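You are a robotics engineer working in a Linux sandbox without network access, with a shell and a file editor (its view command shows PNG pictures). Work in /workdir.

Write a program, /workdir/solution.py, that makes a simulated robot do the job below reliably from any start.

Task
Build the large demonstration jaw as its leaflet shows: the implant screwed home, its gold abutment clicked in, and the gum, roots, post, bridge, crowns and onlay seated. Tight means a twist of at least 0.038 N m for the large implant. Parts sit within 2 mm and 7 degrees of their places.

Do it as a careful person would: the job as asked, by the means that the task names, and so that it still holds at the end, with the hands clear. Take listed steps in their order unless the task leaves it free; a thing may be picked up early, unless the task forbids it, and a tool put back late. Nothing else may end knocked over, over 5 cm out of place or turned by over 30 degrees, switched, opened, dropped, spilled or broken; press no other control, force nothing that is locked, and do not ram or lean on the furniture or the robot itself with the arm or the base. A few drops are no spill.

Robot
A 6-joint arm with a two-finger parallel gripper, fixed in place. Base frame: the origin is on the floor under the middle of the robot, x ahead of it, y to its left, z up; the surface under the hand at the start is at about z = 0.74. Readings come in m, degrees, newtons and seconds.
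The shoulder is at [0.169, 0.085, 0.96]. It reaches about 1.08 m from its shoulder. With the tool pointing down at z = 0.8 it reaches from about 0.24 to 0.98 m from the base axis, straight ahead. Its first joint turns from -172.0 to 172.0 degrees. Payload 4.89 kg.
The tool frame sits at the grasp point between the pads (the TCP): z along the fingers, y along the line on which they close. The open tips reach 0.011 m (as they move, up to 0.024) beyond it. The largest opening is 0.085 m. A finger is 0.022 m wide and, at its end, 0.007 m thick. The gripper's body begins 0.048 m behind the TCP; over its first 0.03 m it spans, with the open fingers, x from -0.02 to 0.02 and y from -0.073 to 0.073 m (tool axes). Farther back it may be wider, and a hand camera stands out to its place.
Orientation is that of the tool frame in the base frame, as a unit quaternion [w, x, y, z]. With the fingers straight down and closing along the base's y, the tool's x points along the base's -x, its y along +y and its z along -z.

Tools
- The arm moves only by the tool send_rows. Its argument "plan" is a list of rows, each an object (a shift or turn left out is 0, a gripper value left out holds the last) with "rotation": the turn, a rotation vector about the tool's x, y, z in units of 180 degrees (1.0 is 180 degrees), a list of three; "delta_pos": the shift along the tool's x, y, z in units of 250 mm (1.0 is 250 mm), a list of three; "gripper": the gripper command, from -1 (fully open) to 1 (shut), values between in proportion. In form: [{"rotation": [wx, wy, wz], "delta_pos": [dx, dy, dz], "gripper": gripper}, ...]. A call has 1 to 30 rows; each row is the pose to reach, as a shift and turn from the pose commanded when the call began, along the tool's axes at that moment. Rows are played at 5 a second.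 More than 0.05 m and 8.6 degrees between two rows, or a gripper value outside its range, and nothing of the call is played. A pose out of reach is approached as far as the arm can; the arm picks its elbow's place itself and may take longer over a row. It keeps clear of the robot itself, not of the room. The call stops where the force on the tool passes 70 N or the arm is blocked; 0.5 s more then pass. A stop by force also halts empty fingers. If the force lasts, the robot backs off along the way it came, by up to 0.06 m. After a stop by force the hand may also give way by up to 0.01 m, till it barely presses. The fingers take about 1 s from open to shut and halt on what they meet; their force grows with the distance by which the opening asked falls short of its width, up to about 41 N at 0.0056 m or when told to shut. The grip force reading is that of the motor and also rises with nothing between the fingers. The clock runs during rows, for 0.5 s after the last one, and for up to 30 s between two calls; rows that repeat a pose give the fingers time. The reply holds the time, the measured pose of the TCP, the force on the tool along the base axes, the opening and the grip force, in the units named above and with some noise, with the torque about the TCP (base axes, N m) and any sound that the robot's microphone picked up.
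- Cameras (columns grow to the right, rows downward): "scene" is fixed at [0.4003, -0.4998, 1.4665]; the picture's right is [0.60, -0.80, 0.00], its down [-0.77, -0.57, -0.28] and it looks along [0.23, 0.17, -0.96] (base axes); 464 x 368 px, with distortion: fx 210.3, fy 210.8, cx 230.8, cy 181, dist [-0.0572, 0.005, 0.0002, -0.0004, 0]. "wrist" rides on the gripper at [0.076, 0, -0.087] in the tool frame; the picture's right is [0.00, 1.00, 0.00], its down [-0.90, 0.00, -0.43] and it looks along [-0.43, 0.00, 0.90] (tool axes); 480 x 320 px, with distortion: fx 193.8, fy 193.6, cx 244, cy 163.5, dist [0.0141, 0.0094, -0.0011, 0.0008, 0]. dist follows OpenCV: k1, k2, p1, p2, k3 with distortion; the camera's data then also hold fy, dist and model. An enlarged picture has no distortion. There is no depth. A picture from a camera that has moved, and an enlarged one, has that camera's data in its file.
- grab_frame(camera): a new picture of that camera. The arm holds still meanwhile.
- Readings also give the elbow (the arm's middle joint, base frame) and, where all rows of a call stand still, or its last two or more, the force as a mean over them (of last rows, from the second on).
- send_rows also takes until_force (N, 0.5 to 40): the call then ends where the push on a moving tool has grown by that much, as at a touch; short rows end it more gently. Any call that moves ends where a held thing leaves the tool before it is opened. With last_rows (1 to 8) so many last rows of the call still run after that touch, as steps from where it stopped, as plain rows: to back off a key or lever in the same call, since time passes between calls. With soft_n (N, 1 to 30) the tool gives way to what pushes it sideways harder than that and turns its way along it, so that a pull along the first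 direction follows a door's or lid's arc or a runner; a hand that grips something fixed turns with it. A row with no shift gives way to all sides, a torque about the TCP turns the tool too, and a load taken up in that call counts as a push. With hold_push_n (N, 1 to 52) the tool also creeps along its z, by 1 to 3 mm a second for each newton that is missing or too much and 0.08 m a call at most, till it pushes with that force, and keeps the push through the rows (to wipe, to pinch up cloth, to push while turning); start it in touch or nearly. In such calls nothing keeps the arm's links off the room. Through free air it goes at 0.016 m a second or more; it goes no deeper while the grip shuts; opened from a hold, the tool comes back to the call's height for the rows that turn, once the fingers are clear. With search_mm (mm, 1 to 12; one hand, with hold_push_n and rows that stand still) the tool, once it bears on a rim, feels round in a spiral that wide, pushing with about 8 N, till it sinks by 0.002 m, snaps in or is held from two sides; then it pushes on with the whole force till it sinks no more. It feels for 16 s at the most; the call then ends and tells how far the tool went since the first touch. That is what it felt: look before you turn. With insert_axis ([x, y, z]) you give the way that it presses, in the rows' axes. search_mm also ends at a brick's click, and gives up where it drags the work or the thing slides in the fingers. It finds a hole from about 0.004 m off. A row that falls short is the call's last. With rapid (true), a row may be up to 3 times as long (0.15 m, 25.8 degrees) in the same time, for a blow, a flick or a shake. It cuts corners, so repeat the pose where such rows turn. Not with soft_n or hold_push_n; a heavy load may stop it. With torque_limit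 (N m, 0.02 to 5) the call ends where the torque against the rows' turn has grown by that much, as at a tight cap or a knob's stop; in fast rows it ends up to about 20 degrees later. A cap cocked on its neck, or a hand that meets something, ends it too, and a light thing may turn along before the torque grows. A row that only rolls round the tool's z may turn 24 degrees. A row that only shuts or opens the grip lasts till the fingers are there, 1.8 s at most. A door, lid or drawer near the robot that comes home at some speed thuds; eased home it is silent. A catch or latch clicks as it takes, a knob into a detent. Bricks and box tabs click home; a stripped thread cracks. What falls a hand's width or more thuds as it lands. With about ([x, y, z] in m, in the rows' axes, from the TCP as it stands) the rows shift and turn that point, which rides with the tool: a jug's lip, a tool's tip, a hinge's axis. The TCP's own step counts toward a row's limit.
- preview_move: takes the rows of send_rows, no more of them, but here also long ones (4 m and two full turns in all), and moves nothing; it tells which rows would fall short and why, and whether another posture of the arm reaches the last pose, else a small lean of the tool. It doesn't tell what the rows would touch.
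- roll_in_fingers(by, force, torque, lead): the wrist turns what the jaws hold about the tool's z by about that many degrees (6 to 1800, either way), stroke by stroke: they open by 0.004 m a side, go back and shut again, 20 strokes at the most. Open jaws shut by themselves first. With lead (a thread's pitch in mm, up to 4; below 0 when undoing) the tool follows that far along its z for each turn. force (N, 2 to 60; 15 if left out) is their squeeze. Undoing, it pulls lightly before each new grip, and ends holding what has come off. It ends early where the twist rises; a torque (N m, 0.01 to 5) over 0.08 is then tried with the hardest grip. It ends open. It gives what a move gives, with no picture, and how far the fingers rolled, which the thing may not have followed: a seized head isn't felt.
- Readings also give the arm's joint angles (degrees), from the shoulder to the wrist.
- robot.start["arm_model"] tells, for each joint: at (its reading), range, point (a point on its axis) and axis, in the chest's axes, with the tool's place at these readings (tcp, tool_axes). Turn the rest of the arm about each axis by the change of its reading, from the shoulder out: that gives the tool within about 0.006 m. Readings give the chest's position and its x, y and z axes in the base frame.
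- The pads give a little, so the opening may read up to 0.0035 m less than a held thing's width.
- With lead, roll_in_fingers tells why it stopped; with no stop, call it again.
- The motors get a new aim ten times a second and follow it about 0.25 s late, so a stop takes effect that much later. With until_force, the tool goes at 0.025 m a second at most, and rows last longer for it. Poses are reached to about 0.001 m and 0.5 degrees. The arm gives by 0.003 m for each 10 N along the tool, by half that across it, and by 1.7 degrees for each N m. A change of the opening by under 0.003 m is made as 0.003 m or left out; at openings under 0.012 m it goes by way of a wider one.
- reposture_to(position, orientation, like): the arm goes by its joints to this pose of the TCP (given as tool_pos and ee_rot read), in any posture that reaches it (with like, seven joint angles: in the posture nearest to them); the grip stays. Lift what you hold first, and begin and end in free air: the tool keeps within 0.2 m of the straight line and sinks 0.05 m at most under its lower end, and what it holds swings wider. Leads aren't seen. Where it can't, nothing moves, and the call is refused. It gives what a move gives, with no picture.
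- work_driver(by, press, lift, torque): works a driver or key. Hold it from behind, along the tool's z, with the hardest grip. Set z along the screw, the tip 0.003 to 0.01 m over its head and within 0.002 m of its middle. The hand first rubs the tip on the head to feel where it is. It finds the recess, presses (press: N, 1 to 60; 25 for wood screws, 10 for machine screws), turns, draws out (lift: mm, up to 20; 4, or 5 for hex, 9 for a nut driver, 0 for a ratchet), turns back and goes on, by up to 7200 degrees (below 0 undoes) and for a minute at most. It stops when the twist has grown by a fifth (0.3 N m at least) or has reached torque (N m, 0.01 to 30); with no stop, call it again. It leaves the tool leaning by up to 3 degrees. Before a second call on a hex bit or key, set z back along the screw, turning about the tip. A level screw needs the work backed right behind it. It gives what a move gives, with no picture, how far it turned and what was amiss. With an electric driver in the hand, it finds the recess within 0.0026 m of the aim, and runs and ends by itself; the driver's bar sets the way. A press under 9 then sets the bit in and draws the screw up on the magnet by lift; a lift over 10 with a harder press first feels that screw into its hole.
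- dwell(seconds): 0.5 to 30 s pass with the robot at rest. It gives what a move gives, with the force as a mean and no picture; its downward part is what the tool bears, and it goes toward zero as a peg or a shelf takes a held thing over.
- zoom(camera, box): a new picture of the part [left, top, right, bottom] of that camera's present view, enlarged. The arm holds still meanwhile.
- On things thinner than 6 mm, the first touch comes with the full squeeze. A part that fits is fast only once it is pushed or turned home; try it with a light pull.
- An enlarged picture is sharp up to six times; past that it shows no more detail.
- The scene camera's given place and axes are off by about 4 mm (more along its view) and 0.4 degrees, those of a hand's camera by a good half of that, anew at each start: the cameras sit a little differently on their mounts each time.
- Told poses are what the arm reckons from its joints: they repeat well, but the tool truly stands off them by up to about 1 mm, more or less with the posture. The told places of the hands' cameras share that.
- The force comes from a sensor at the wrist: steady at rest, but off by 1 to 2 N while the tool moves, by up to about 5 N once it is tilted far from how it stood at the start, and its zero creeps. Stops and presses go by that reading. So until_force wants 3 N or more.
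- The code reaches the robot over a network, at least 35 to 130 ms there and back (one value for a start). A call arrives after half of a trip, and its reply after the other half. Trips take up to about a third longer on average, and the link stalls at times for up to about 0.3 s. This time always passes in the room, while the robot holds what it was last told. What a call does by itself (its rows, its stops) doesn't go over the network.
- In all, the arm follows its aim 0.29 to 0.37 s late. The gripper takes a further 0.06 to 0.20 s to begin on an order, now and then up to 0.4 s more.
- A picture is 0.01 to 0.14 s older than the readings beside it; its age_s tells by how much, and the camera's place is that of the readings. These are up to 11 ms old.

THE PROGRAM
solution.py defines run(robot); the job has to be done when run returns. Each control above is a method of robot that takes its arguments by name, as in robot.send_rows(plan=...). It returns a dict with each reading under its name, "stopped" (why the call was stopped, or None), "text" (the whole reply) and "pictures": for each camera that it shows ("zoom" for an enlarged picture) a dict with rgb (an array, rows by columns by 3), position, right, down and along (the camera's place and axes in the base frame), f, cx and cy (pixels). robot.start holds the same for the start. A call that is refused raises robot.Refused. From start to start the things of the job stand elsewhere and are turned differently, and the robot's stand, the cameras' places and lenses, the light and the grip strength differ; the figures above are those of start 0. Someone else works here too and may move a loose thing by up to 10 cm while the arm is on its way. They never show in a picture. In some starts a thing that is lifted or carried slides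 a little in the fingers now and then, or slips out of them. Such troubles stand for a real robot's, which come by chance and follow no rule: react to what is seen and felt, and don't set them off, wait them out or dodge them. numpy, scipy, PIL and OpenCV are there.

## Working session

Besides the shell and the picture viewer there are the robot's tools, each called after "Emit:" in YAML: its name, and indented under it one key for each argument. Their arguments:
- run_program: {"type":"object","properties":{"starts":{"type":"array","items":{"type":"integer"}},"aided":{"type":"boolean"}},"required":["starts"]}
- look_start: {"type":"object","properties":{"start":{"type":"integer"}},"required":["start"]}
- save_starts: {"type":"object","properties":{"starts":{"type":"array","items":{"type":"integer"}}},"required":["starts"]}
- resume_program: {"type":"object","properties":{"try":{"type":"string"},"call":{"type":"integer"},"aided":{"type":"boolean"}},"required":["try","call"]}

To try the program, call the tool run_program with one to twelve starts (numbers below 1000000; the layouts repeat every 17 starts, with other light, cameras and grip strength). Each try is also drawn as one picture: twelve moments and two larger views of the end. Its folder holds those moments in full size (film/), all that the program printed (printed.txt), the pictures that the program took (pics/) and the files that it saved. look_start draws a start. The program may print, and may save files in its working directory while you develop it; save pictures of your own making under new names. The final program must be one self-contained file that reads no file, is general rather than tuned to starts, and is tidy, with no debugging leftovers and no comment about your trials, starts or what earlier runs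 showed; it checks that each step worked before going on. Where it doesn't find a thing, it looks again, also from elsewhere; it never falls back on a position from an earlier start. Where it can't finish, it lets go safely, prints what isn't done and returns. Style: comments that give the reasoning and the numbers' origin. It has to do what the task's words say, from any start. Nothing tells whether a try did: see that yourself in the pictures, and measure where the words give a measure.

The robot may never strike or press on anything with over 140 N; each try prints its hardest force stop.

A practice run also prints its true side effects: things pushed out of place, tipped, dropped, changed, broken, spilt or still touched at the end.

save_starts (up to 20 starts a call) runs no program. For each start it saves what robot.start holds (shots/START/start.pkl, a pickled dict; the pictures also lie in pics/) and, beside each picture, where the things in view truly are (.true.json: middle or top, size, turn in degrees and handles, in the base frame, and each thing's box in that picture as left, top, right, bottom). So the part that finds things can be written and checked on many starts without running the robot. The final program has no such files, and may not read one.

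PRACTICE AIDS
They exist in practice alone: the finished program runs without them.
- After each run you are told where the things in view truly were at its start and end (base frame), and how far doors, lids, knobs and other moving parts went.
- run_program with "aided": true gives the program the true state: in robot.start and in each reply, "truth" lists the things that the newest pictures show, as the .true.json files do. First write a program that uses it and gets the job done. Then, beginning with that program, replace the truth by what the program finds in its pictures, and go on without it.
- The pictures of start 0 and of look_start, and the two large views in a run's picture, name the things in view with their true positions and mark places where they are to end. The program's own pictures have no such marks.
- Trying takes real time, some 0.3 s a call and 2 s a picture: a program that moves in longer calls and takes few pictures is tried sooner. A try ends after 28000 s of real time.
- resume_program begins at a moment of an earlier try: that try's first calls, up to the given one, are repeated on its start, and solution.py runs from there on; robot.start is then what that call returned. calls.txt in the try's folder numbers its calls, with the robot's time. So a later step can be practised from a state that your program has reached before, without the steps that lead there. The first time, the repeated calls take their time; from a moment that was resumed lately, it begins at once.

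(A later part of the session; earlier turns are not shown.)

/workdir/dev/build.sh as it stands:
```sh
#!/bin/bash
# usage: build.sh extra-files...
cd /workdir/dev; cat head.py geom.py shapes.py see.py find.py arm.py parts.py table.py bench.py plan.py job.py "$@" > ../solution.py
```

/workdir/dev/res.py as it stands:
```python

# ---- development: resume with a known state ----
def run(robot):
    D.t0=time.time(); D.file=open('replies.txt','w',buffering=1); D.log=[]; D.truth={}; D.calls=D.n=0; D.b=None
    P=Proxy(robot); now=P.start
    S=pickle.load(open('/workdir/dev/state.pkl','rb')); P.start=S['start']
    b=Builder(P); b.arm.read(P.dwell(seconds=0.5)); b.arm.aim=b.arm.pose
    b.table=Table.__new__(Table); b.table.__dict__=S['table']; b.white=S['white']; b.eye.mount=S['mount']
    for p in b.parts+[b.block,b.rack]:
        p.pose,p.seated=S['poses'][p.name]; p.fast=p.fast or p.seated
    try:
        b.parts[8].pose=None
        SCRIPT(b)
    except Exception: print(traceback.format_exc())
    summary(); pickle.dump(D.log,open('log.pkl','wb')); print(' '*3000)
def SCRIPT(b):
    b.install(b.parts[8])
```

```bash
cd /workdir/dev; cat bench.py plan.py
```

```text
TABLE = 0.74  # the task's rough height of the table, until a touch has measured it


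class Bench:
    """What is known of the things on the table: how it is found out, and how the hand moves among them."""

    def __init__(self, robot):
        self.robot, self.arm = robot, Arm(robot)
        self.eye = Eye(robot, self.arm)
        self.parts, self.block, self.rack = kit(), Part("block", BLOCK), Part("rack", RACK)
        self.gum = self.parts[1]
        self.table, self.white, self.sweeps = None, None, 0
        self.held = self.grip = None  # the part in the hand, and its pose in the tool frame

    def bodies(self, but=None):
        """All that is known to stand on the table."""
        return [part.body for part in [self.block, self.rack] + self.parts
                if part.pose is not None and part is not but and part is not self.held]

    def screens(self, but=None):
        """What may hide things from the camera. The loose gum is low and full of holes, so it doesn't count."""
        bodies = [body for body in self.bodies(but) if self.gum.seated or body[0] is not GUM]
        return bodies + [(part.shape, self.arm.pose @ self.grip) for part in [self.held] if part not in (None, but)]

    def looks(self, part):
        """The part's shape; for the block, together with what sits in it."""
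        inside = [(other.shape, inv(part.pose) @ other.pose)
                  for other in self.parts if other.seated and part is self.block]
        return part.shape.joined(inside) if inside else part.shape

    def missing(self):
        return [part for part in self.parts if part.pose is None and part is not self.gum]

    def seat_of(self, part):
        return self.block.pose @ part.seat

    def holes(self, part):
        """Where in the rack the part may stand."""
        if self.rack.pose is None:
            return []
        return [self.rack.pose @ hole for hole in (part.home, part.slot) if hole is not None]

    def move_block(self, pose):
        for part in self.parts:
            if part.seated:
                part.pose = pose @ inv(self.block.pose) @ part.pose
        self.block.pose = pose

    # Moving

    def ceiling(self):
        """The level to stay over in free air: 20 mm beside and 12 mm over everything, and everywhere over the
        tallest loose part (59 mm), since one may have been put anywhere."""
        return np.maximum(self.table.floor(self.bodies(), 10), self.table.level + 0.06) + 0.012

    def lift_needed(self, T, ceiling, opening=None):
        """By how much the hand at T lies under the ceiling, with what it holds, which may swing by 30 degrees."""
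        if opening is None:
            opening = self.arm.opening
        points = hand_cloud(*[5 * round(opening / MM / 5)] * 2)[::3]
        if self.held:
            points = np.vstack([points] + [place(self.swung(turn), self.held.shape.points) for turn in (-30, 0, 30)])
        return max(0.0, -self.table.gap(ceiling, place(T, points)))

    def swung(self, degrees):
        """The grip after the part has turned so far about the line between the pads, 4 mm from their tips."""
        return twist(np.r_[0, 0, 0, EY * np.radians(degrees)], UP * (tip_reach(self.arm.opening) - 0.004)) @ self.grip

    def go(self, T, opening=None):
        """To T, crossing at the lowest free level that is also over the jaw, which may have been moved.
        With no map yet, that is over the leaflet (265 mm)."""
        if self.table is None:
            crossing = self.arm.crossing(T, TABLE + 0.3)
        else:
            jaw = place(self.block.pose, self.looks(self.block).points)[:, 2].max()
            ceiling, level = np.maximum(self.ceiling(), jaw + 0.008), 0.0
            for _ in range(5):
                crossing = self.arm.crossing(T, level)
                lifts = [max(self.lift_needed(pose, ceiling, width) for width in (None, opening)) for pose in crossing]
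                if max(lifts) < MM:
                    break
                level = max(pose[2, 3] + lift for pose, lift in zip(crossing, lifts) if lift > 0) + MM
        # The fingers stay as they are until they have risen clear.
        changes = opening is not None and abs(opening - self.arm.opening) > 0.002
        if changes and crossing[0][2, 3] > self.arm.aim[2, 3] + 0.01:
            self.arm.follow(crossing[:1])
        self.arm.follow(crossing + [T], opening)

    def over(self, T, opening=None):
        """The pose in free air over T, drawn in towards the robot if it is out of reach."""
        raised = shifted(T, UP * max(0.02, self.lift_needed(T, self.ceiling(), opening)))
        poses = (shifted(raised, -by * outward(T[:3, 3])) for by in np.arange(0, 0.05, 0.005))
        return next((pose for pose in poses if self.arm.solve(pose) is not None), raised)

    def rise(self):
        self.arm.follow([self.over(self.arm.aim)])

    def stand(self, point, offset, R):
        """Go to a free pose that has the point at about this offset in the tool frame, or a little farther, with
        the tool turned as near to R as the arm's reach allows. Returns whether there is one."""
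        ceiling = None if self.table is None else self.ceiling()
        for lean, turn in product(range(0, 37, 6), (0, 25, -25)):
            Q = rot(np.cross(outward(point), UP), lean) @ rot(UP, turn) @ R
            T = frame(point - Q @ offset, Q)
            lift = max(0, TABLE + 0.29 - T[2, 3]) if ceiling is None else self.lift_needed(T, ceiling, OPEN)
            T = shifted(T, UP * lift)
            angles = self.arm.solve(T)
            if angles is None or lift > 0.1:
                continue
            if ceiling is None or self.table.gap(ceiling, self.arm.links(angles)) > 0:
                self.go(T, OPEN)
                return True
        return False

    # Looking over the whole table

    def sweep(self, block):
        """Pictures from 0.39 m up, of all the table within 0.3 m of the block and on to beyond the label feeder.
        Each is of a half of the rows that the fingers leave free. Later sweeps look from 50 mm to one side
        or another, so that what was hidden or faint may show."""
        aside = rot(UP, 110 * self.sweeps) @ EX * (0.05 if self.sweeps else 0)
        block, views = shifted(away_from_robot(block), aside), []
        self.sweeps += 1
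        R = block[:3, :3] @ rot(UP, 90) @ DOWN
        width, rows = self.eye.whole.size[0], self.eye.whole.size[1] / 2
        for row, y in enumerate((-0.2, -0.04, 0.12)):
            for x in (-0.44, -0.22, 0, 0.22)[::-1 if row % 2 else 1]:
                if self.stand(place(block, [x, y, 0]), np.array([0.076, 0, 0.3]), R):
                    views += [self.eye.take([left, 6, left + width / 2, rows + 6]) for left in (4, width / 2)]
        return views

    def guesses(self):
        """Where within the arm's reach (1 m) either camera suggests that the block is. The best guesses are those
        with the rack and the gum near."""
        height, width = self.robot.start["pictures"]["scene"]["rgb"].shape[:2]
        scene, scored = View(self.robot.zoom(camera="scene", box=[0, 0, width, height])["pictures"]["zoom"]), []
        for view in (scene, self.eye.take([0, 0, *self.eye.whole.size])):
            blocks, *others = [find_bar(shape, [view], UP * TABLE, 1.0, 3 * MM) for shape in (BLOCK, RACK, GUM)]
            scored += [(score + sum(max([s for s, T in found if np.linalg.norm((T - pose)[:3, 3]) < 0.25], default=0)
                                    for found in others), pose) for score, pose in blocks]
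        return [pose for _, pose in sorted(scored, key=first, reverse=True) if np.linalg.norm(pose[:2, 3]) < 1.0]

    def find_block(self):
        """Returns the pictures of a sweep around the block. If the arm hides it, it is looked for again with the hand
        to the right, to the left and ahead."""
        tried = []
        for bearing in (None, -55, 55, 0):
            if bearing is not None:
                self.go(frame(R=rot(UP, bearing)) @ frame([0.55, 0, TABLE + 0.35], DOWN), OPEN)
            for guess in self.guesses():
                if all(np.linalg.norm(guess[:3, 3] - point) > 0.2 for point in tried):
                    tried.append(guess[:3, 3])
                    views = self.sweep(guess)
                    if self.locate(self.block, views, guess[:3, 3], (10, 10, 8, 0.01, 0.01, 5)):
                        # From afar, the rack beside it can pass for the block.
                        centred = np.linalg.norm((self.block.pose - guess)[:2, 3]) < 0.05
                        return views if centred else self.sweep(self.block.pose)
        raise Trouble("the block was not found")

    def locate(self, bar, views, centre, spread=(10, 10, 0.01, 0.01, 0.01, 5)):
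        """Find the block, the rack or the gum in a sweep's pictures, around this point and at its level."""
        shape, others = self.looks(bar), [body for body in self.bodies(bar) if bar is not self.block]
        scored = []
        for _, pose in find_bar(bar.shape, views, centre, 0.36):
            near = facing(views, pose[:3, 3], 6)
            for turn in (0, 180):
                T = fit(shape, pose @ frame(R=rot(UP, turn)), near, others, spread, (6, 4) + REACHES)
                scored.append((support(shape, T, near, others, 0.8), T))
        score, pose = max(scored, key=first, default=(0, None))
        if score < (0.4 if bar is self.gum else 0.25):
            return False
        if bar is self.block:
            self.move_block(pose)
        bar.pose = pose
        return True

    def calibrate(self, sweep):
        """The camera sits some mm off its told place. Views of the block from three sides and two distances show
        by how much, all but its height, which would pass for the table's: a light touch on the block gives that."""
        pose = self.block.pose
        best = [view for x in (-0.07, 0, 0.07) for view in facing(sweep, place(pose, [x, 0, 0.03]))]
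        views = [view for view in sweep if view in best]
        for turn, side in ((0, 0.03), (90, 0.076), (90, 0), (180, 0.03)):
            if self.stand(pose[:3, 3], np.array([side, 0, 0.14]), pose[:3, :3] @ rot(UP, turn) @ DOWN):
                views.append(self.eye.take_of(BLOCK, pose, 0.015))
        # The block's edges lie only a few mm apart, so the fit is begun from several places.
        self.align(views, [np.array([x, y, 0]) * MM for x, y in product((0, -5, 5), repeat=2)])
        # There is no socket at x = 6 mm, under the bridge's middle tooth. Shut fingertips are hard, so they go slowly.
        point = place(self.block.pose, [0.006, 0, 0.052])
        self.stand(point, UP * 0.1, pose[:3, :3] @ rot(UP, 180) @ DOWN)
        R = self.arm.aim[:3, :3]  # if it has to lean, a corner of the tips (22 by 14 mm) touches first
        top = frame(point + UP * (np.abs(R[2, :2]) @ [0.011, 0.007]) - R[:, 2] * tip_reach(0), R)
        self.go(shifted(top, UP * 0.03), 0)
        touched = self.arm.feel(shifted(top, -UP * 0.025), step=0.0012)
        rise = self.arm.pose[2, 3] - top[2, 3]
        self.arm.follow([shifted(top, UP * 0.06)])
        self.sight(self.block)
        if not touched:
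            raise Trouble("the block's top was not felt")
        self.align(views, [UP * rise])
        rim = [[x, y, 0.052] for x in np.arange(-0.08, 0.08, 0.002) for y in (-0.019, 0.019)]  # beside the sockets
        self.white = np.median(tints(place(self.block.pose, rim), views), 0)
        for view in sweep:
            view.set_mount(self.eye.mount)

    def align(self, views, shifts):
        """Fit the block and the camera's mount together, beginning with both shifted as seen in the first view."""
        found, reaches = [], (14, 12, 12, 10, 10, 8, 8, 6, 6, 4, 4, 3) + REACHES
        for shift in shifts:
            pose, mount = shifted(self.block.pose, shift), shifted(self.eye.mount, shift @ views[0].told[:3, :3])
            pose, mount = fit(BLOCK, pose, views, (), LEVEL, reaches, mount=mount, count=250)
            found.append((min(support(BLOCK, pose, [view]) for view in views), pose, mount))
        score, self.block.pose, self.eye.mount = max(found, key=first)
        if score < 0.25:
            raise Trouble("the block has moved")

    def survey(self):
        """Find everything afresh."""
        if self.table is None:
            self.eye.mount = np.eye(4)
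            views = self.find_block()
            self.table = Table(views, self.block.pose)
            self.table.forget([self.block.body])
            try:
                self.calibrate(views)
            except Trouble:
                self.table = None
                raise
        else:
            views = self.sweep(self.block.pose)
            if not self.locate(self.block, views, self.block.pose[:3, 3]):
                raise Trouble("the block was not found")
        known = [(part, part.pose) for part in self.parts if part.pose is not None and not part.guessed]
        for part in self.parts:
            if not part.seated:
                part.pose = None
        self.rack.pose, centre = None, self.block.pose[:3, 3]
        self.locate(self.rack, views, centre)
        # Off the table, the gum can only be on the block or across the rack.
        if not self.gum.seated and not self.locate(self.gum, views, centre):
            for height in (0.055, 0.036, 0.02):
                if self.locate(self.gum, views, centre + UP * height, (10, 10, 15, 15, 15, 10)):
                    break
        self.table = Table(views, self.block.pose)
        self.find_parts(views, known)
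        self.table.forget(self.bodies())

    def likely(self, part, pose, views):
        """Whether the part can be here: not inside a bar, and in view with its own colour."""
        shape = part.shape
        bars = [bar for bar in (self.block, self.rack, self.gum) if bar.pose is not None and bar is not part]
        if any(bar.shape.encloses(place(inv(bar.pose) @ pose, shape.middle)) for bar in bars):
            return False
        inner = shape.middle + 0.8 * (shape.cloud[::len(shape.cloud) // 150] - shape.middle)
        seen, (least, most) = tints(place(pose, inner), views, self.screens(part)) - self.white, part.tints
        return len(seen) > 10 and np.all((np.median(seen, 0) > least) & (np.median(seen, 0) < most))

    def search(self, part, rests, spot, views, spread=RESTING, best=3):
        """(support, pose, part) for the best few fits near the spot."""
        others, likely = self.screens(part), lambda pose: self.likely(part, pose, views)
        scored = distinct(candidates(part, rests, spot, views, others), part.shape, best, likely)
        poses = [fit(part.shape, pose, views, others, spread, count=80) for _, pose in scored]
        return [(support(part.shape, pose, views, others, 0.6), pose, part) for pose in filter(likely, poses)]

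    def find_parts(self, views, known):
        """First the likely places, then, for what is still missing, every way of lying at ever more places."""
        def look(spots, rests, height=0.0, least=0.45):
< truncated lines 270-376 >
...shade and from low down a quarter of the outline matches; a tenth at most if the part has gone.
        if score < 0.17:
            raise Trouble(f"the {part.name} has moved")
        return pose

    def glance(self, part):
        """A last look before the hand goes down. From here the camera's errors are much those of the hand."""
        if part is self.block:
            self.move_block(self.sight(part))
        else:
            part.pose = self.sight(part)


class Grasp(NamedTuple):
    tool: np.ndarray  # the tool's pose in the part's frame
    width: float  # of the part between the pads
    opening: float  # of the fingers on their way down


def grasps(part, pose, level):
    """Ways to take hold of a part at this pose, the best first. The pads close along a level line on two opposite
    sides, and the tool may lean about that line."""
    axis, middle = pose[:3, 2], part.shape.middle
    standing, hold = abs(axis[2]) > 0.95, place(pose, [middle[0], middle[1], part.grip])
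    if standing:
        turns = (0, 180, 90, 270) + ((30, 210, 150, 330, 60, 240, 120, 300) if part.twins == ROUND else ())
        lines = [(rot(axis, turn) @ pose[:3, 1], hold) for turn in turns]
    else:
        across = unit(np.cross(axis, UP))
        lines = [(side * across, point) for point in (hold, place(pose, middle)) for side in (1, -1)]
        if abs(axis[2]) < 0.15:  # end to end, where there is no room at its sides
            lines += [(np.cross(across, side * UP), place(pose, middle)) for side in (1, -1)]
    cloud = place(pose, part.shape.cloud)
    for lean, (y, hold), higher in product((0, 12, -12, 24, -24, 35, -35, 45, -45, 55, -55), lines, (0, 0.0015, 0.003)):
        if higher and hold[2] - level < 0.02:
            continue
        hold = hold + UP * higher  # out of the way of the rack's or the gum's top
        z = rot(y, lean) @ (-axis if axis[2] > 0.95 else -UP)
        z = unit(z - y * (y @ z))
        R = np.c_[np.cross(y, z), y, z]
        # The pads' lowest corner goes this far under the hold, but stays 2 mm over the table. The hold then lies
        # in the middle of the level line across the pad, whose half width is 11 mm.
        sin, cos = abs(R[2, 0]) + 1e-9, -R[2, 2]
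        depth = min((part.depth if standing else 0.006) * cos + 0.011 * sin, hold[2] - level - 0.002)
        if depth < 0.0022:
            continue
        aside = max(0.0, 0.011 - depth / (2 * sin))
        tips = hold + R @ [aside * np.sign(R[2, 0]), 0, (depth - (0.011 - aside) * sin) / cos]
        yield from closings(pose, cloud, tips, R)


def pinches(part, pose, level, lines, leans, inside=0.0015):
    """Any grasps that close along these level lines and will do to carry a fallen part, the surest first. The pads
    touch it at least so far inside their faces, at points that are opposite to within the 20 degrees that their
    friction safely holds."""
    cloud, middle = place(pose, part.shape.cloud), place(pose, part.shape.middle)
    bottom, top = max(cloud[:, 2].min(), level) + 0.0014, cloud[:, 2].max() - 0.004
    heights = np.linspace(bottom, top, 15 if part.shape is BRIDGE else 5)
    # The bridge would swing round in a grip that is askew to it.
    lines, scored = [line for line in lines if part.shape is not BRIDGE or not 0.1 < abs(line @ pose[:3, 0]) < 0.99], []
    for line, lean in product(lines, leans):
        z = rot(line, lean) @ -UP
        R = np.c_[np.cross(line, z), line, z]
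        for aside, height in product(np.linspace(-1, 1, 19) * part.shape.radius, heights):
            tips = np.r_[middle[:2] + aside * unit(R[:2, 0]), height + 0.011 * abs(R[2, 0])]
            x, y, z = ((cloud - tips) @ R).T
            inset = np.minimum(0.011 - np.abs(x), -z)
            between = y[inset > 0]
            if len(between) and np.ptp(between) > 0.008:
                touches = [(side * y > (side * between).max() - 0.0005) & (inset > inside) for side in (1, -1)]
                if all(touch.any() for touch in touches):
                    skew = cdist(*[np.c_[x[touch], z[touch]] for touch in touches]).min() / np.ptp(between)
                    sure = min(0.005, *[inset[touch].max() for touch in touches]) - 0.01 * skew - 1e-5 * abs(lean)
                    scored += [(sure - 0.01 * abs(aside), tips, R)] * bool(skew < 0.36)
    for _, tips, R in sorted(scored, key=first, reverse=True):
        yield from closings(pose, cloud, tips, R)


def closings(pose, cloud, tips, R):
    """The grasps with the fingertips here, centred on what lies between them: with room to spare, or with little."""
    x, y, z = ((cloud - tips) @ R).T
    gripped = y[(np.abs(x) < 0.011) & (z < 0)]
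    centre, width = (gripped.max() + gripped.min()) / 2, np.ptp(gripped)
    # The fingers come straight down, so a leaning pad passes more of the part than it ends up on.
    slid = x + R[2, 0] / R[2, 2] * (0.002 - z)
    passed = 2 * np.abs(y[(np.minimum(x, slid) < 0.014) & (np.maximum(x, slid) > -0.014) & (z < 0.002)] - centre).max()
    openings = [passed + spare for spare in (0.013, 0.007) if passed + spare < OPEN]
    # The bridge is as long as the fingers open. Its rounded ends hold only within 3 mm of that length.
    if width > OPEN - 0.003 and passed < OPEN - 0.0006:
        openings = [OPEN]
    return [Grasp(inv(pose) @ frame(tips + R @ [0, centre, -tip_reach(width)], R), width, gap) for gap in openings]


MILD, STEEP = 56.5, 72  # degrees that the tool may lean; at the latter the gripper's body is just over the table


class Planner:
    """Chooses the next move of a part, as (grasp, target, rise), or None. A part goes into the jaw only with the tool
    closing across the jaw, where the fingers pass its neighbours. If it can't be taken so, it is first stood in the
    rack or on the table, turned towards upright, or just carried to a better spot."""

    def __init__(self, bench, part, margin, lean):
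        self.arm, self.table, self.block = bench.arm, bench.table, bench.block.pose
        self.part, self.margin, self.lean = part, margin, lean
        self.floor = self.table.floor(bench.bodies(part), margin)
        self.room = self.table.distances((self.floor > self.table.level + MM) | ~self.table.top)
        # Spots near the block are best; the flat card at the table's end is a last resort.
        spots = self.table.peaks(np.minimum(self.room, 0.07 + self.room / 100), 0.04, 0)
        self.spots = sorted((spot for spot in spots if 0.4 < np.linalg.norm(spot[:2]) < 0.88), key=lambda spot:
                            np.linalg.norm(spot - self.block[:3, 3]) + 0.3 * self.table.card[self.table.cells(spot)])
        # At the seat the tool is upright, unless that is out of reach: leaning by 24 degrees, it gets 70 mm farther.
        upright = self.block @ part.seat @ frame(UP * (part.grip + 0.085), DOWN)
        self.seat_lean = 25 if self.arm.solve(upright) is None else 2.5
        self.slots = []
        if part.slot is not None and bench.rack.pose is not None:
            slot = bench.rack.pose @ part.slot
            if self.floor[self.table.cells(slot[:3, 3])] < bench.rack.pose[2, 3] + RACK.high[2] + 0.002:
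                self.slots = part.twins_of(slot, 8 if part.shape is POST else 2)  # the post's pin is round

    def rise_needed(self, pose, grasp, most=0.0):
        """How far over this pose the part must stay for the hand to keep 1.2 mm clear. None if that is over the most,
        if the tool leans too far, or by over 18 degrees sideways, or if the arm can't get there."""
        T = pose @ grasp.tool
        if abs(T[2, 1]) > 0.32 or T[2, 2] > -np.cos(np.radians(self.lean)):
            return None
        hand = hand_cloud(round(grasp.width / MM), round(grasp.opening / MM))
        for points in (hand[::41], hand):
            rise = 0.0012 - self.table.gap(self.floor, place(T, points))
            if rise > most:
                return None
        angles = self.arm.solve(shifted(T, UP * 0.06))
        if angles is None or self.table.gap(self.floor, self.arm.links(angles)) < 0.07:
            return None
        return max(rise, 0.0)

    def on_table(self, R, count=32):
        """Free places for the part, turned so in the block's frame, at eight headings. It may fall by 2 mm."""
        rest = self.part.shape.grounded(R)
        poses = (frame(spot, self.block[:3, :3] @ rot(UP, heading)) @ rest
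                 for spot in self.spots for heading in (0, 180, 90, 270, 45, 135, 225, 315))
        return list(islice(((pose, 0.002) for pose in poses if self.room_at(pose) > 0.012), count))

    def room_at(self, pose):
        """How far the part is from all else, as seen from above."""
        return self.room[self.table.cells(place(pose, self.part.shape.points))].min()

    def match(self, pose, holds, stations, leads_on=None):
        """The first of these grasps that takes the part to one of these (station, drop) with a way on from it."""
        dead = set()
        for grasp in holds:
            if len(dead) < len(stations) and self.rise_needed(pose, grasp) is not None:
                for number, (station, drop) in enumerate(stations):
                    rise = None if number in dead else self.rise_needed(station, grasp, drop)
                    if rise is not None:
                        if leads_on is None or leads_on(station):
                            return grasp, station, rise
                        dead.add(number)
        return None

    def seating(self, pose):
        part = self.part
        for grasp in grasps(part, pose, self.table.level):
            for seat in part.twins_of(self.block @ part.seat):
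                T = seat @ grasp.tool
                # Where the part nearly sits already, the fingers pass as they did when it was brought.
                there = pose is part.pose and part.near(seat) and abs(part.like(pose, seat)[:3, 1] @ seat[:3, 1]) > 0.93
                if (angle_between(T[:3, 2], -UP) < self.seat_lean and abs(T[:3, 1] @ self.block[:3, 1]) > 0.999
                        and self.arm.solve(shifted(T, UP * 0.06)) is not None
                        and (there or self.rise_needed(pose, grasp) is not None)):
                    return grasp, seat, 0.0
        return None

    def staging(self, pose):
        """Stand it where it can be taken to its seat from."""
        stations = [(slot, self.part.drop) for slot in self.slots] or self.on_table(np.eye(3))
        return self.match(pose, grasps(self.part, pose, self.table.level), stations, self.seating)

    def righting(self, pose):
        """Turn a fallen part about the line between the pads, as far as the hand can."""
        if tilt_of(pose) > 160:
            lines = [rot(UP, yaw_of(pose) + turn) @ EY for turn in range(0, 360, 45)]
        else:
            lines = [unit(np.cross(pose[:3, 2], UP))] * bool(tilt_of(pose) > 18)
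        holds = [list(pinches(self.part, pose, self.table.level, (line, -line), range(-70, 71, 7))) for line in lines]
        groups = [(rank, some, stations)
                  for line, some in zip(lines, holds) for rank, stations in self.turned(pose, line).items()]
        moves = (self.match(pose, some, stations) for _, some, stations in sorted(groups, key=first))
        return next(filter(None, moves), None)

    def turned(self, pose, line):
        """Stations by rank for a part turned about this line: its slot, or else the table, if it
        comes to lie more nearly upright there even when it sways by 10 degrees. The less it has to tip, the better."""
        part, tilt, groups = self.part, tilt_of(pose), defaultdict(list)
        for left in np.arange(0, tilt - 17, 7):
            if left <= part.slant:
                # It slants about the middle of its peg, raised so that its flange clears the rim.
                angle = np.radians(left)
                slant = np.r_[UP * part.shape.high[0] * np.sin(angle), -angle * line @ pose[:3, :3]]
                groups[-1, 0] += [(slot @ twist(slant, 0.004 * UP), part.drop) for slot in self.slots]
            ways = [self.block[:3, :3].T @ rot(line, tilt - left + sway) @ pose[:3, :3] for sway in (0, -10, 10)]
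            ends = [tilt_of(part.shape.settled(R)) for R in ways]
            if max(ends) < tilt - 25 and np.ptp(ends) < 25 and (part.slot is None or min(ends) > 80):
                groups[round(ends[0] / 25), abs(left - ends[0]) // 15] += self.on_table(ways[0])
        return groups

    def shifting(self, pose):
        """Carry it, more or less as it lies, to where one of the other moves can be made."""
        part, R = self.part, self.block[:3, :3].T @ pose[:3, :3]
        settled = np.copy if self.room_at(pose) > 0 else part.shape.settled  # if it leans on nothing, it lies stably

        def leads_on(station):
            lying = frame(np.r_[place(station, part.shape.middle)[:2], self.table.level])
            lying = lying @ part.shape.grounded(settled(station[:3, :3]))
            return self.seating(lying) or self.staging(lying) or (self.lean == STEEP and self.righting(lying))

        lines, level = [rot(UP, yaw_of(pose) + turn) @ EX for turn in range(0, 360, 15)], self.table.level
        inside = 0.003 if self.margin else 0.0015  # a pinch by the pads' very edges may squeeze it out: that comes last
        holds = chain(grasps(part, pose, level), pinches(part, pose, level, lines, range(-30, 31, 10), inside))
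        return self.match(pose, holds, self.on_table(settled(R)) + self.on_table(R), leads_on)

    def parking(self, tool, width):
        """(station, rise) for the part in the hand: where it came from, else upright, else as it is turned now."""
        grasp = Grasp(tool, width, width + 0.007)
        stations = [(self.part.pose, 0.002)] + [(slot, self.part.drop) for slot in self.slots]
        now = inv(self.block) @ self.arm.pose @ inv(tool)
        for station, drop in stations + self.on_table(np.eye(3)) + self.on_table(now[:3, :3]):
            rise = self.rise_needed(station, grasp, drop)
            if rise is not None:
                return station, rise
        raise Trouble("there is no place to put it down")


def next_move(bench, part, aside=False):
    """Few moves and mild leans are best, but a margin (in cells of 2 mm) is better than none, and it grows
    each time that the fingers have met something. Also returns whether the target is the seat."""
    seating, staging, righting, shifting = Planner.seating, Planner.staging, Planner.righting, Planner.shifting
    tiers = {MILD: [(seating, 2), (seating, 1), (staging, 2), (seating, 0), (staging, 1), (shifting, 2), (shifting, 1)],
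             STEEP: [(righting, 2), (shifting, 2), (righting, 1), (shifting, 1), (staging, 0), (shifting, 0)]}
    for lean, kinds in tiers.items():
        for kind, margin in kinds:
            move = not (aside and kind is seating) and kind(Planner(bench, part, margin + part.bumps, lean), part.pose)
            if move:
                return *move, kind is seating
    return None
```

```bash
cd /workdir/dev; cat job.py
```

```text
class Builder(Bench):
    """Takes the parts to their seats, one after the other."""

    def __init__(self, robot):
        super().__init__(robot)
        self.implant, self.abutment = self.parts[0], self.parts[7]

    def build(self):
        # Those of the last four that were set before a neighbour are looked at once more.
        for part in self.parts + self.parts[-4:-1]:
            self.install(part)

    def install(self, part):
        """Look at the part and move it, until it is seen to sit in its place."""
        part.seated, stale, troubles = False, False, 0
        for _ in range(20):
            try:
                if stale or part.pose is None:
                    self.let_go()
                    self.survey()
                    stale = False
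                if part.pose is None:
                    part.not_at = []
                    raise Trouble("it was not found")
                self.inspect(part)
                if part.brought and not self.in_place(part) and part.near(self.seat_of(part)):
                    self.glance(self.block)  # it may have shifted as the part went in
                if self.in_place(part):
                    part.seated = True
                    return
                self.advance(part)
            except (Trouble, self.robot.Refused) as trouble:
                print(f"{part.name}: {trouble}")
                stale, troubles = True, troubles + 1
                if troubles == 9:
                    break
        raise Trouble(f"the {part.name} could not be seated")

    def in_place(self, part):
        """A little inside the 2 mm and 7 degrees that are allowed."""
        shift, angle = part.off(self.seat_of(part))
        return part.fast and np.linalg.norm(shift) < 0.0018 and angle < 6

    def neighbours(self, part, within):
        """The loose parts so near to this one as seen from above, the nearest first."""
        tree = cKDTree(place(part.pose, part.shape.cloud)[:, :2])
        gaps = [(tree.query(place(other.pose, other.shape.cloud)[::3, :2])[0].min(), other) for other in self.parts
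                if other.pose is not None and other not in (part, self.gum)
                and not other.seated and not self.in_rack(other, other.pose)]
        return [other for gap, other in sorted(gaps, key=first) if gap < within]

    def advance(self, wanted):
        """One move towards the seat: of the part itself, or else of a loose one that lies on it or is in the way of
        the fingers, or in the way of such a one."""
        queue = (wanted is self.gum and self.neighbours(wanted, 0.003)) or [wanted]
        for part in queue:
            if part is not wanted:
                self.inspect(part)
            move = next_move(self, part, aside=part is not wanted)
            if move:
                break
            queue += [other for other in self.neighbours(part, 0.045) if other not in queue]
        else:
            wanted.lose()
            raise Trouble("there is no way to take hold of it")
        grasp, target, rise, final = move
        self.take_hold(part, grasp)
        if final:
            self.seat(part, target)
        else:
            self.lift()
            self.put(target, rise)

    # The hand's steps

    def descend(self, T):
        """Feel the way down to T, the last 60 mm straight down. Returns whether something was met first."""
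        above = shifted(T, UP * np.clip(self.arm.aim[2, 3] - T[2, 3], 0, 0.06))
        return self.arm.feel(above) or self.arm.feel(T)

    def take_hold(self, part, grasp):
        self.go(self.over(part.pose @ grasp.tool, grasp.opening), grasp.opening)
        self.glance(part)
        T = part.pose @ grasp.tool
        if self.descend(T) and np.linalg.norm((self.arm.pose - T)[:3, 3]) > 0.0015:
            part.bumps += 1
            raise Trouble(f"the fingers met something beside the {part.name}")
        self.arm.set_opening(0)
        # The pads give by up to 3.5 mm. A fallen part may be caught by a cusp that its shape leaves out.
        if not -0.0045 < self.arm.opening - grasp.width < (0.0015 if tilt_of(part.pose) < 18 else 0.004):
            self.arm.set_opening(grasp.opening)
            raise Trouble(f"the fingers did not close on the {part.name}")
        part.guessed, part.not_at, part.misses, part.bumps = False, [], 0, 0
        # The pads centre it between them; along them it stays where it was.
        self.held, self.grip = part, shifted(inv(grasp.tool), (inv(self.arm.pose) @ T)[:3, 3] * [1, 0, 1])

    def lift(self):
        """Straight up out of a hole, and on into free air."""
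        free = self.over(self.arm.aim)
        stuck = self.arm.feel(shifted(self.arm.aim, UP * min(free[2, 3] - self.arm.aim[2, 3], 0.06)), 5)
        self.check_hold()
        if stuck:
            self.release()
            raise Trouble("it is stuck")
        self.arm.follow([free])

    def check_hold(self):
        """Every part is over 10 mm wide."""
        if self.arm.opening < 0.006:
            self.held.pose = self.held = None
            raise Trouble("it slipped out of the fingers")

    def measure_grip(self):
        """How the part sits in the fingers. It may have slid along the pads, or turned about the line between them.
        It is taken to have done so only if that matches clearly better."""
        self.check_hold()
        part, tool = self.held, self.arm.pose
        views, options = [self.eye.take_of(part.shape, tool @ self.grip, 0.012)], {"axes": tool[:3, :3]}
        slid = {(0.7, 0.3, 0.4, 0.5, 2, 0.7): 0, (0.5, 0.3, 4, 0.5, 2, 0.7): 0.03, (1.5, 1.2, 1.5, 3, 6, 3): 0.12}
        found = [refit(part.shape, tool @ self.grip, views, (), slid, **options)]
        for turn, slide in product(range(-40, 41, 10), (0, 0.006, 0.012)):
            pose = shifted(tool @ self.swung(turn), -UP * slide)
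            found.append(refit(part.shape, pose, views, (), {(3, 0.3, 4, 0.5, 8, 0.7): 0.12 + 5 * slide}, **options))
        self.grip = inv(tool) @ part.like(max(found, key=first)[1], tool @ self.grip)

    def bring(self, target, bar):
        """Carry the part over its target, and measure it and the block or rack afresh. Returns the target as it
        then is. The gum would hide the block, so the look is from 70 mm beside it."""
        if bar is not None:
            aside = target[:3, 1] * (0.07 if self.held is self.gum else 0)
            self.go(self.over(shifted(target, aside) @ inv(self.grip)))
            on_bar = inv(bar.pose) @ target
            self.glance(bar)
            target = bar.pose @ on_bar
        if bar is None or self.held is self.gum:
            self.go(self.over(target @ inv(self.grip)))
        self.measure_grip()
        return target

    def height_over(self, target):
        return (self.arm.pose @ self.grip - target)[2, 3]

    def lower(self, target, short, slack=0.002):
        """Lower the part until it bears, or to so far short of the target. Returns whether it got there. If it lands
        on a rim it is tried beside that, in steps of the holes' play; feeling round under load would drag the light
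        block or rack along."""
        # If the part has turned in the fingers, the hand leans more than was planned. Its pads pass in any case.
        hand = hand_cloud(*[round(self.arm.opening / MM)] * 2)
        body = place(shifted(target, UP * short) @ inv(self.grip), hand[hand[:, 2] < -0.016])
        if self.table.gap(self.table.floor(self.bodies()), body) < -0.002:
            raise Trouble("it has turned too far in the fingers")
        for x, y in ((0, 0), (1.3, 0), (-1.3, 0), (0, 1.3), (0, -1.3), (2.6, 0), (-2.6, 0)):
            T = shifted(target, UP * (short or -0.002)) @ inv(self.grip)
            T = shifted(T, (x * np.cross(UP, T[:3, 1]) + y * T[:3, 1]) * MM)
            self.descend(T)
            if self.height_over(target) > short + slack:
                self.arm.feel(T, 9)
            self.check_hold()
            if self.height_over(target) <= short + slack:
                return True
            self.arm.line(shifted(self.arm.aim, UP * 0.005))
        return False

    def release(self):
        part, self.held = self.held, None
        part.pose = self.arm.pose @ self.grip
        room = OPEN - self.arm.opening
        self.arm.set_opening(self.arm.opening + min(room, 0.01))
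        if room < 0.004:  # leaning pads that rose now would rub past its widest part and roll it over
            self.arm.feel(self.arm.aim @ frame(-UP * 0.015))
        self.rise()

    def put(self, target, rise=0.0):
        """Stand the part in the rack or on the table."""
        part = self.held
        rack = self.rack if self.in_rack(part, target) else None
        target = self.bring(target, rack)
        if not self.lower(target, rise, 0.003):
            raise Trouble(f"the {part.name} could not be put down")
        if rack:
            self.sight(rack)  # nothing is let go over a hole that has gone
        self.release()
        part.pose = target

    def in_rack(self, part, pose):
        return any(np.linalg.norm((hole - pose)[:3, 3]) < 0.008 for hole in self.holes(part))

    def seat(self, part, target):
        part.brought = True
        if not (part.catch and part.near(target)):
            self.insert(target)
            target = part.like(self.seat_of(part), target)
        T = self.arm.pose
        # Turned in the fingers, the implant can't be rolled about its axis. It is left in its socket for a new grasp.
        if part is self.implant and angle_between(T[:3, 2], -UP) > 3.5:
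            return self.release()
        if part is self.implant:
            self.screw()
        if part is self.abutment:
            self.click(target)
        part.fast = True
        self.release()
        part.pose = target

    def insert(self, target):
        for _ in range(3):
            self.lift()
            target = self.bring(target, self.block)
            # A root is let go a little early: the pads' lowest corner stays 1.5 mm over the gum.
            T = target @ inv(self.grip)
            corner = place(T, UP * tip_reach(self.arm.opening))[2] - 0.011 * abs(T[2, 0])
            short = max(0, self.gum.pose[2, 3] + GUM.high[2] + 0.0015 - corner) if self.gum.seated else 0
            if self.lower(target, short, 0.002 + self.held.catch):
                self.sight(self.block)
                return
        raise Trouble("it did not go in")

    def screw(self):
        """The thread has three turns of 2 mm. Rolling lets go a few degrees short of the stop, so the hand then
        turns on until the twist is 0.07 N m, well over the 0.038 asked for, and 6 degrees more. That can't strip
        the thread: the pads slip first."""
        for degrees in (1200, 200, 200, 200):
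            reply = self.arm.read(self.robot.roll_in_fingers(by=degrees, lead=2, torque=0.06, force=35))
            self.arm.aim = self.arm.pose
            if reply["stopped"]:
                self.arm.follow([self.arm.aim @ frame(R=rot(UP, min(0, 120 - self.arm.angles[5])))])
                self.arm.set_opening(0)
                if self.arm.play([self.arm.aim @ frame(R=rot(UP, turn)) for turn in range(1, 31)], torque_limit=0.07):
                    self.arm.play([self.arm.aim @ frame(R=rot(UP, turn)) for turn in (2, 4, 6, 6)])
                    return
        self.release()
        raise Trouble("it did not become tight")

    def click(self, target):
        """Push ever harder until the snap is heard; it lies only 1 mm higher before. The arm gives by 0.3 mm a newton,
        so it aims that much deeper. No push fit takes over 45 N, so after the last push it is home if it is down."""
        for force in (12, 20, 28, 36, 44, 52):
            if force <= 40:
                deeper = shifted(target, -UP * (0.006 + force * 0.0003))
                self.arm.line(deeper @ inv(self.grip), step=0.004, rest=1, until_force=force)
            else:
                self.arm.play([self.arm.aim] * 15, hold_push_n=force)
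            heard = "snap" in self.arm.reply["text"]
            self.arm.relax()
            if heard:
                return
        if self.height_over(target) > 0.0003:
            self.release()
            raise Trouble("it did not click in")

    def let_go(self):
        """Leave the hand empty and in free air. If there is no better way, what it holds is set down where it is."""
        try:
            if self.held is not None:
                self.check_hold()
                self.lift()
                self.put(*Planner(self, self.held, 0, STEEP).parking(inv(self.grip), self.arm.opening))
        except (Trouble, self.robot.Refused):
            if self.held is not None:
                self.arm.feel(shifted(self.arm.aim, -UP * 0.15))
                self.release()
        if self.table is not None:
            self.rise()

    def retire(self):
        """With open fingers to 0.1 m over the work."""
        self.let_go()
        self.go(shifted(self.arm.aim, 0.1 * UP - 0.05 * outward(self.arm.aim[:3, 3])), OPEN)


def run(robot):
    builder = Builder(robot)
    try:
        builder.build()
        print("The jaw is built.")
    except (Trouble, robot.Refused) as trouble:
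        print(f"Stopped: {trouble}. Not done:", ", ".join(part.name for part in builder.parts if not part.seated))
    for _ in range(3):
        try:
            return builder.retire()
        except (Trouble, robot.Refused) as trouble:
            print(f"The hand could not be drawn back: {trouble}")
```

```bash
cd /workdir/dev; ./build.sh dbg.py res.py; wc -l ../solution.py
```

```text
2063 ../solution.py
```

Emit:
resume_program:
  try: "045_start106"
  call: 387
  aided: true

```text
start 106: the program ran to its end; ended at 983 s after 151 calls; force stops 0; side effects: none; picture: runs/052_start106/film.png
truly, at the start (base frame, m): demonstration jaw block middle [0.597, -0.449, 0.769], turned -92.0 degrees; gum strip middle [0.685, -0.475, 0.745], turned -90.0 degrees; hollow canine root middle [0.416, -0.665, 0.763], turned 166.0 degrees; premolar root middle [0.516, -0.501, 0.769], turned -154.0 degrees; molar root middle [0.478, -0.249, 0.769], turned -123.0 degrees; drilled molar middle [0.705, -0.293, 0.769], turned 179.0 degrees; core post middle [0.47, -0.358, 0.776], turned -90.0 degrees; molar onlay middle [0.47, -0.639, 0.779], turned -90.0 degrees; large bridge middle [0.58, -0.273, 0.753], turned 177.0 degrees; large pointed crown middle [0.748, -0.498, 0.756], turned 60.0 degrees; large implant crown middle [0.403, -0.564, 0.753], turned -81.0 degrees; large implant middle [0.551, -0.201, 0.747], turned 115.0 degrees; implant abutment middle [0.47, -0.546, 0.779], turned -90.0 degrees; address label middle [0.672, -0.145, 0.815], turned -90.0 degrees; blue mailer right wall top middle [0.53, -0.055, 0.741], turned to 0.0 degrees (shut 90.0, open 0.0); blue mailer right inner wall middle [0.53, -0.087, 0.741], turned to 0.0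 degrees (shut 90.0, open 0.0)
truly, at the end (base frame, m): demonstration jaw block middle [0.597, -0.449, 0.769], turned -92.0 degrees; gum strip middle [0.598, -0.449, 0.797], turned -92.0 degrees; hollow canine root middle [0.6, -0.379, 0.784], turned -92.0 degrees; premolar root middle [0.598, -0.427, 0.79], turned -91.0 degrees; drilled molar middle [0.595, -0.517, 0.79], turned -93.0 degrees; core post middle [0.6, -0.379, 0.807], turned -92.0 degrees; molar onlay middle [0.47, -0.639, 0.779], turned -90.0 degrees; large bridge middle [0.597, -0.458, 0.82], turned -92.0 degrees; large pointed crown middle [0.748, -0.498, 0.756], turned 60.0 degrees; large implant crown middle [0.403, -0.564, 0.753], turned -81.0 degrees; large implant middle [0.599, -0.403, 0.786], turned 90.0 degrees; implant abutment middle [0.599, -0.403, 0.81], turned -92.0 degrees; root rack middle [0.47, -0.475, 0.758], turned -90.0 degrees; address label middle [0.672, -0.145, 0.815], turned -90.0 degrees; demonstration jaw leaflet middle [0.907, -0.421, 0.873], turned -95.0 degrees; label feeder middle [0.706, -0.145, 0.777], turned -90.0 degrees
truly, parts that move: blue mailer right wall top turns from 90 (shut) to 0 (open) degrees: 0 at the start, 0 to 0 on the way, 0 at the end; blue mailer right inner wall turns from 90 (shut) to 0 (open) degrees: 0 at the start, 0 to 0 on the way, 0 at the end; blue mailer right front ear turns from 90 (shut) to 0 (open) degrees: -0 at the start, -0 to -0 on the way, -0 at the end; blue mailer right outer wall turns from 90 (shut) to 0 (open) degrees: -0 at the start, -0 to -0 on the way, -0 at the end; blue mailer right back ear turns from 90 (shut) to 0 (open) degrees: 0 at the start, 0 to 0 on the way, 0 at the end; blue mailer right lid wing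 turns from 90 (shut) to 0 (open) degrees: 0 at the start, 0 to 0 on the way, 0 at the end; blue mailer front wall turns from 90 (shut) to 0 (open) degrees: 0 at the start, 0 to 0 on the way, 0 at the end; blue mailer back wall turns from 90 (shut) to 0 (open) degrees: -0 at the start, -0 to -0 on the way, -0 at the end
```

```bash
cd /workdir; cut -c1-220 runs/052_start106/printed.txt | grep -v '^\s*$' | head -60
```

```text
survey 38 #1 mount [ 1.6  2.5 -0.5] level 740.50 []
 inspect bridge ['48/52', '29/29', '62/60', '26/25', '62/60', '23/25'] [-116.9   84.4   13.7] err [0.7 1.5 2.2] yaw 0 tilt 176/176 call 44
  plan bridge (array([-144. ,  -70. ,   40.3]), '84') 60s
  glance bridge ['71'] [-0.3 -0.1 -0. ] 0.05
  hold 32.1 of 31.1 lean 28 call 50
  in hand ['33/36/43'] [ 6.  -0.1 -0.5] [ 0.1 37.2 -0.2] err [-0.8 -1.5  2.8] yaw -7 tilt 84/46
  lower True [-2.1  0.4  0.1] short 0.0 [-1.   0.4  0.6] call 56
 inspect bridge ['8/8', '8/9', '22/22', '16/17', '19/20', '10/16'] LOST
bridge: the bridge is not where it was thought to be
survey 102 #2 mount [ 1.6  2.5 -0.5] level 740.50 []
 inspect bridge ['74/73', '22/23'] [-147.2  -21.7   13.1] err [-0.5  1.2  0.6] yaw -1 tilt 0/0 call 108
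  plan bridge (array([ 8.7, 94.1,  0. ]), '0') 0s
  glance bridge ['81'] [ 0.5  0.5 -0. ] 0.09
  hold 30.9 of 31.2 lean 35 call 114
  in hand ['34/39/55'] [-0.6  1.   0.6] [0.6 3.8 2.3] err [ 1.7 -0.3 -1.3] yaw -1 tilt 0/5
  lower True [-0.   0.2  0.5] short 0.0 [-1.5  0.9  0.6] call 120
 inspect bridge ['72/74', '25/26'] [ 8.3 94.8 13.2] err [2.3 0.2 0.7] yaw -0 tilt 0/0 call 129
  glance bridge ['78'] [ 0.1  0.1 -0. ] 0.04
  hold 30.9 of 31.2 lean 0 call 135
  glance block ['67'] [ 1.5 -0.5  0. ] 0.04
  in hand ['56/52/67'] [-0.4  0.6 -0.2] [0.1 0.5 1. ] err [ 1.3 -0.2  0.1] yaw -1 tilt 0/1
  lower True [ 0.6 -0.1  0.9] short 0.0 [-1.9  0.4  0.1] call 142
  sight block ['65'] [-0.2 -0.6  0. ]
 inspect bridge ['72/71', '25/24'] seat [ 0.5 -0.1  0.4] 0.8 err [ 2.  -0.2  0.3] yaw -1 tilt 0/0 call 151
== bridge True call 151 t 982 real 310
END implant [-0.1  0.4  0. ] -178.0 0
END gum [-0.   1.  -0.1] 0.0 0
END canine root [-0.1  0.6 -0.5] 0.0 0
END premolar root [ 0.1  0.2 -1.1] 1.0 0
END molar root [ 0.5  0.3 -1.1] -180.0 0
END drilled molar [-0.9  0.7 -1. ] -1.0 0
END post [-0.1  0.6 -0.7] 0.0 0
END abutment [-0.1  0.4 -1.4] 0.0 0
END bridge [-0.6  0.1  0.1] 0.0 0
END pointed crown [113.6 151.6 -67.3] 152.0 0
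END implant crown [ 167.6 -190.1  -68.4] 11.0 0
END onlay [ 125.4 -120.4  -44.8] 2.0 0
```

Emit:
resume_program:
  try: "045_start106"
  call: 541
  aided: true

```text
start 106: the program ran to its end; ended at 1662 s after 436 calls; force stops 0; side effects: none; picture: runs/053_start106/film.png
truly, at the start (base frame, m): demonstration jaw block middle [0.597, -0.449, 0.769], turned -92.0 degrees; gum strip middle [0.685, -0.475, 0.745], turned -90.0 degrees; hollow canine root middle [0.416, -0.665, 0.763], turned 166.0 degrees; premolar root middle [0.516, -0.501, 0.769], turned -154.0 degrees; molar root middle [0.478, -0.249, 0.769], turned -123.0 degrees; drilled molar middle [0.705, -0.293, 0.769], turned 179.0 degrees; core post middle [0.47, -0.358, 0.776], turned -90.0 degrees; molar onlay middle [0.47, -0.639, 0.779], turned -90.0 degrees; large bridge middle [0.58, -0.273, 0.753], turned 177.0 degrees; large pointed crown middle [0.748, -0.498, 0.756], turned 60.0 degrees; large implant crown middle [0.403, -0.564, 0.753], turned -81.0 degrees; large implant middle [0.551, -0.201, 0.747], turned 115.0 degrees; implant abutment middle [0.47, -0.546, 0.779], turned -90.0 degrees; address label middle [0.672, -0.145, 0.815], turned -90.0 degrees; blue mailer right wall top middle [0.53, -0.055, 0.741], turned to 0.0 degrees (shut 90.0, open 0.0); blue mailer right inner wall middle [0.53, -0.087, 0.741], turned to 0.0 degrees (shut 90.0, open 0.0)
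truly, at the end (base frame, m): demonstration jaw block middle [0.582, -0.45, 0.769], turned -90.0 degrees; gum strip middle [0.582, -0.45, 0.797], turned -90.0 degrees; hollow canine root middle [0.582, -0.38, 0.784], turned -90.0 degrees; premolar root middle [0.582, -0.427, 0.79], turned -90.0 degrees; molar root middle [0.582, -0.485, 0.79], turned 90.0 degrees; drilled molar middle [0.582, -0.518, 0.79], turned -90.0 degrees; core post middle [0.582, -0.38, 0.807], turned -90.0 degrees; molar onlay middle [0.47, -0.639, 0.779], turned -90.0 degrees; large bridge middle [0.639, -0.478, 0.753], turned 87.0 degrees; large pointed crown middle [0.748, -0.498, 0.756], turned 60.0 degrees; large implant crown middle [0.403, -0.564, 0.753], turned -81.0 degrees; large implant middle [0.581, -0.404, 0.786], turned 92.0 degrees; implant abutment middle [0.581, -0.404, 0.81], turned -90.0 degrees; root rack middle [0.47, -0.475, 0.758], turned -90.0 degrees; demonstration jaw leaflet middle [0.907, -0.421, 0.873], turned -95.0 degrees; blue mailer right inner wall middle [0.526, -0.091, 0.742], turned to 0.1 degrees (shut 90.0, open 0.0)
truly, parts that move: blue mailer right wall top turns from 90 (shut) to 0 (open) degrees: 0 at the start, -0.1 to 0 on the way, -0.1 at the end; blue mailer right inner wall turns from 90 (shut) to 0 (open) degrees: 0 at the start, 0 to 0.1 on the way, 0.1 at the end; blue mailer right front ear turns from 90 (shut) to 0 (open) degrees: -0 at the start, -0 to -0 on the way, 0 at the end; blue mailer right outer wall turns from 90 (shut) to 0 (open) degrees: -0 at the start, -0 to -0 on the way, -0 at the end; blue mailer right back ear turns from 90 (shut) to 0 (open) degrees: 0 at the start, 0 to 0 on the way, 0 at the end; blue mailer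 right lid wing turns from 90 (shut) to 0 (open) degrees: 0 at the start, 0 to 0 on the way, 0 at the end; blue mailer front wall turns from 90 (shut) to 0 (open) degrees: 0 at the start, 0 to 0 on the way, 0 at the end; blue mailer back wall turns from 90 (shut) to 0 (open) degrees: -0 at the start, -0 to -0 on the way, -0 at the end
```

```bash
cd /workdir; cut -c1-220 runs/053_start106/printed.txt | grep -v '^\s*$' | head -100
```

```text
survey 39 #1 mount [ 1.6  2.5 -0.5] level 740.50 []
 inspect bridge ['75/75', '24/24'] [ 2.8 60.5 12.9] err [-1.3 -0.8  0.4] yaw -0 tilt 0/0 call 45
  plan bridge (array([-12.1, 104.4,   0.2]), '0') 5s
  glance bridge ['73'] [ 1.6 -0.9 -0. ] 0.18
  hold 84.9 of 83.2 lean 20 call 52
bridge: the fingers did not close on the bridge
survey 89 #2 mount [ 1.6  2.5 -0.5] level 740.50 []
 inspect bridge ['72/72', '25/28'] [ 2.9 61.2 13.2] err [1.8 0.3 0.7] yaw -0 tilt 0/0 call 95
  plan bridge (array([ -9.4, 104.2,   0. ]), '0') 5s
  glance bridge ['74'] [-1.2  0.9 -0. ] 0.44
  hold 84.9 of 83.2 lean 20 call 101
bridge: the fingers did not close on the bridge
survey 138 #3 mount [ 1.6  2.5 -0.5] level 740.50 []
 inspect bridge ['69/70', '28/27'] [ 1.7 57.9 13. ] err [-0.8  0.1  0.5] yaw -1 tilt 0/0 call 144
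  plan bridge (array([ -5.6, 102.2,   0. ]), '0') 5s
  glance bridge ['71'] [1.  1.5 0. ] 0.40
   ## MOVED large bridge [ 0. 25.  0.] tilt 0 call 150
  hold 84.9 of 83.1 lean 20 call 150
bridge: the fingers did not close on the bridge
survey 187 #4 mount [ 1.6  2.5 -0.5] level 740.50 []
 inspect bridge ['74/73', '28/28'] [-24.3  57.4  12.7] err [-1.2 -0.7  0.2] yaw -0 tilt 0/0 call 193
  plan bridge (array([ -7.5, 104.2,   0. ]), '0') 5s
  glance bridge ['78'] [ 0.9 -1.   0. ] 0.01
   ## MOVED large bridge [ -6. -29.   0.] tilt 0 call 199
  hold 85.2 of 82.1 lean 10 call 200
bridge: the fingers did not close on the bridge
survey 238 #5 mount [ 1.6  2.5 -0.5] level 740.50 []
 inspect bridge ['74/73', '26/25'] [10.9 54.7 12.6] err [-1.2 -0.1  0.1] yaw -0 tilt 0/0 call 244
  plan bridge (array([17.8, 95.4,  0. ]), '0') 4s
  glance bridge ['78'] [1.1 1.4 0. ] 0.07
   ## MOVED large bridge [ -6. -18.   0.] tilt 0 call 249
   ## 249 send_rows stopped in row 1: the held thing left the tool; the commanded pose is now the measured one [] []
  hold 85.2 of 82.1 lean 10 call 250
bridge: the fingers did not close on the bridge
survey 287 #6 mount [ 1.6  2.5 -0.5] level 740.50 []
 inspect bridge ['70/69', '33/32'] [32.6 58.2 13. ] err [1.8 0.  0.5] yaw -1 tilt 0/0 call 293
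  plan bridge (array([ -8.9, 108.3,   0. ]), '0') 4s
  glance bridge ['75'] [-1.3  0.8 -0. ] 0.60
   ## MOVED large bridge [  0. -16.   0.] tilt 0 call 299
  hold 84.9 of 83.2 lean 20 call 299
bridge: the fingers did not close on the bridge
survey 336 #7 mount [ 1.6  2.5 -0.5] level 740.50 []
 inspect bridge ['73/72', '26/27'] [48.1 55.  12.8] err [-1.5 -0.6  0.3] yaw -1 tilt 0/0 call 342
  plan bridge (array([ -5.5, 106.4,   0. ]), '0') 5s
  glance bridge ['73'] [ 1.5 -1.1 -0. ] 0.25
   ## MOVED large bridge [ 1. 19.  0.] tilt 0 call 349
  hold 85.2 of 83.1 lean 20 call 349
bridge: the fingers did not close on the bridge
survey 387 #8 mount [ 1.6  2.5 -0.5] level 740.50 []
 inspect bridge ['75/75', '25/24'] [29.8 56.1 12.9] err [-0.8 -0.4  0.4] yaw -0 tilt 0/0 call 393
  plan bridge None 5s
bridge: there is no way to take hold of it
survey 430 #9 mount [ 1.6  2.5 -0.5] level 740.50 []
 inspect bridge ['75/76', '28/26'] [30.  56.1 12.9] err [-0.6 -0.5  0.4] yaw -0 tilt 0/0 call 436
  plan bridge None 5s
bridge: there is no way to take hold of it
== bridge False call 436 t 1662 real 581
Traceback (most recent call last):
  File "solution.py", line 2059, in run
    SCRIPT(b)
    ~~~~~~^^^
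  File "solution.py", line 2063, in SCRIPT
    b.install(b.parts[8])
    ~~~~~~~~~^^^^^^^^^^^^
  File "solution.py", line 1990, in new
    try: r=old(s,*a,**k); return r
           ~~~^^^^^^^^^^
  File "solution.py", line 1698, in install
    raise Trouble(f"the {part.name} could not be seated")
<run_path>.Trouble: the bridge could not be seated
END implant [-0.1 -1.  -0. ] -178.0 0
END gum [ 0.   0.  -0.2] 0.0 0
END canine root [ 0.   0.  -0.5] 0.0 0
END premolar root [-0.9  0.  -1.1] 0.0 0
END molar root [-0.5  0.  -1.2] -180.0 0
END drilled molar [-0.9  0.3 -1.1] 0.0 0
END post [ 0.   0.  -0.7] 0.0 0
END abutment [-0.1 -1.  -1.5] 0.0 0
END bridge [ 18.4  56.8 -66.9] 177.0 0
END pointed crown [117.9 165.  -67.3] 150.0 0
END implant crown [ 159.9 -179.2  -68.5] 9.0 0
END onlay [ 120.  -112.1  -44.8] 0.0 0
```

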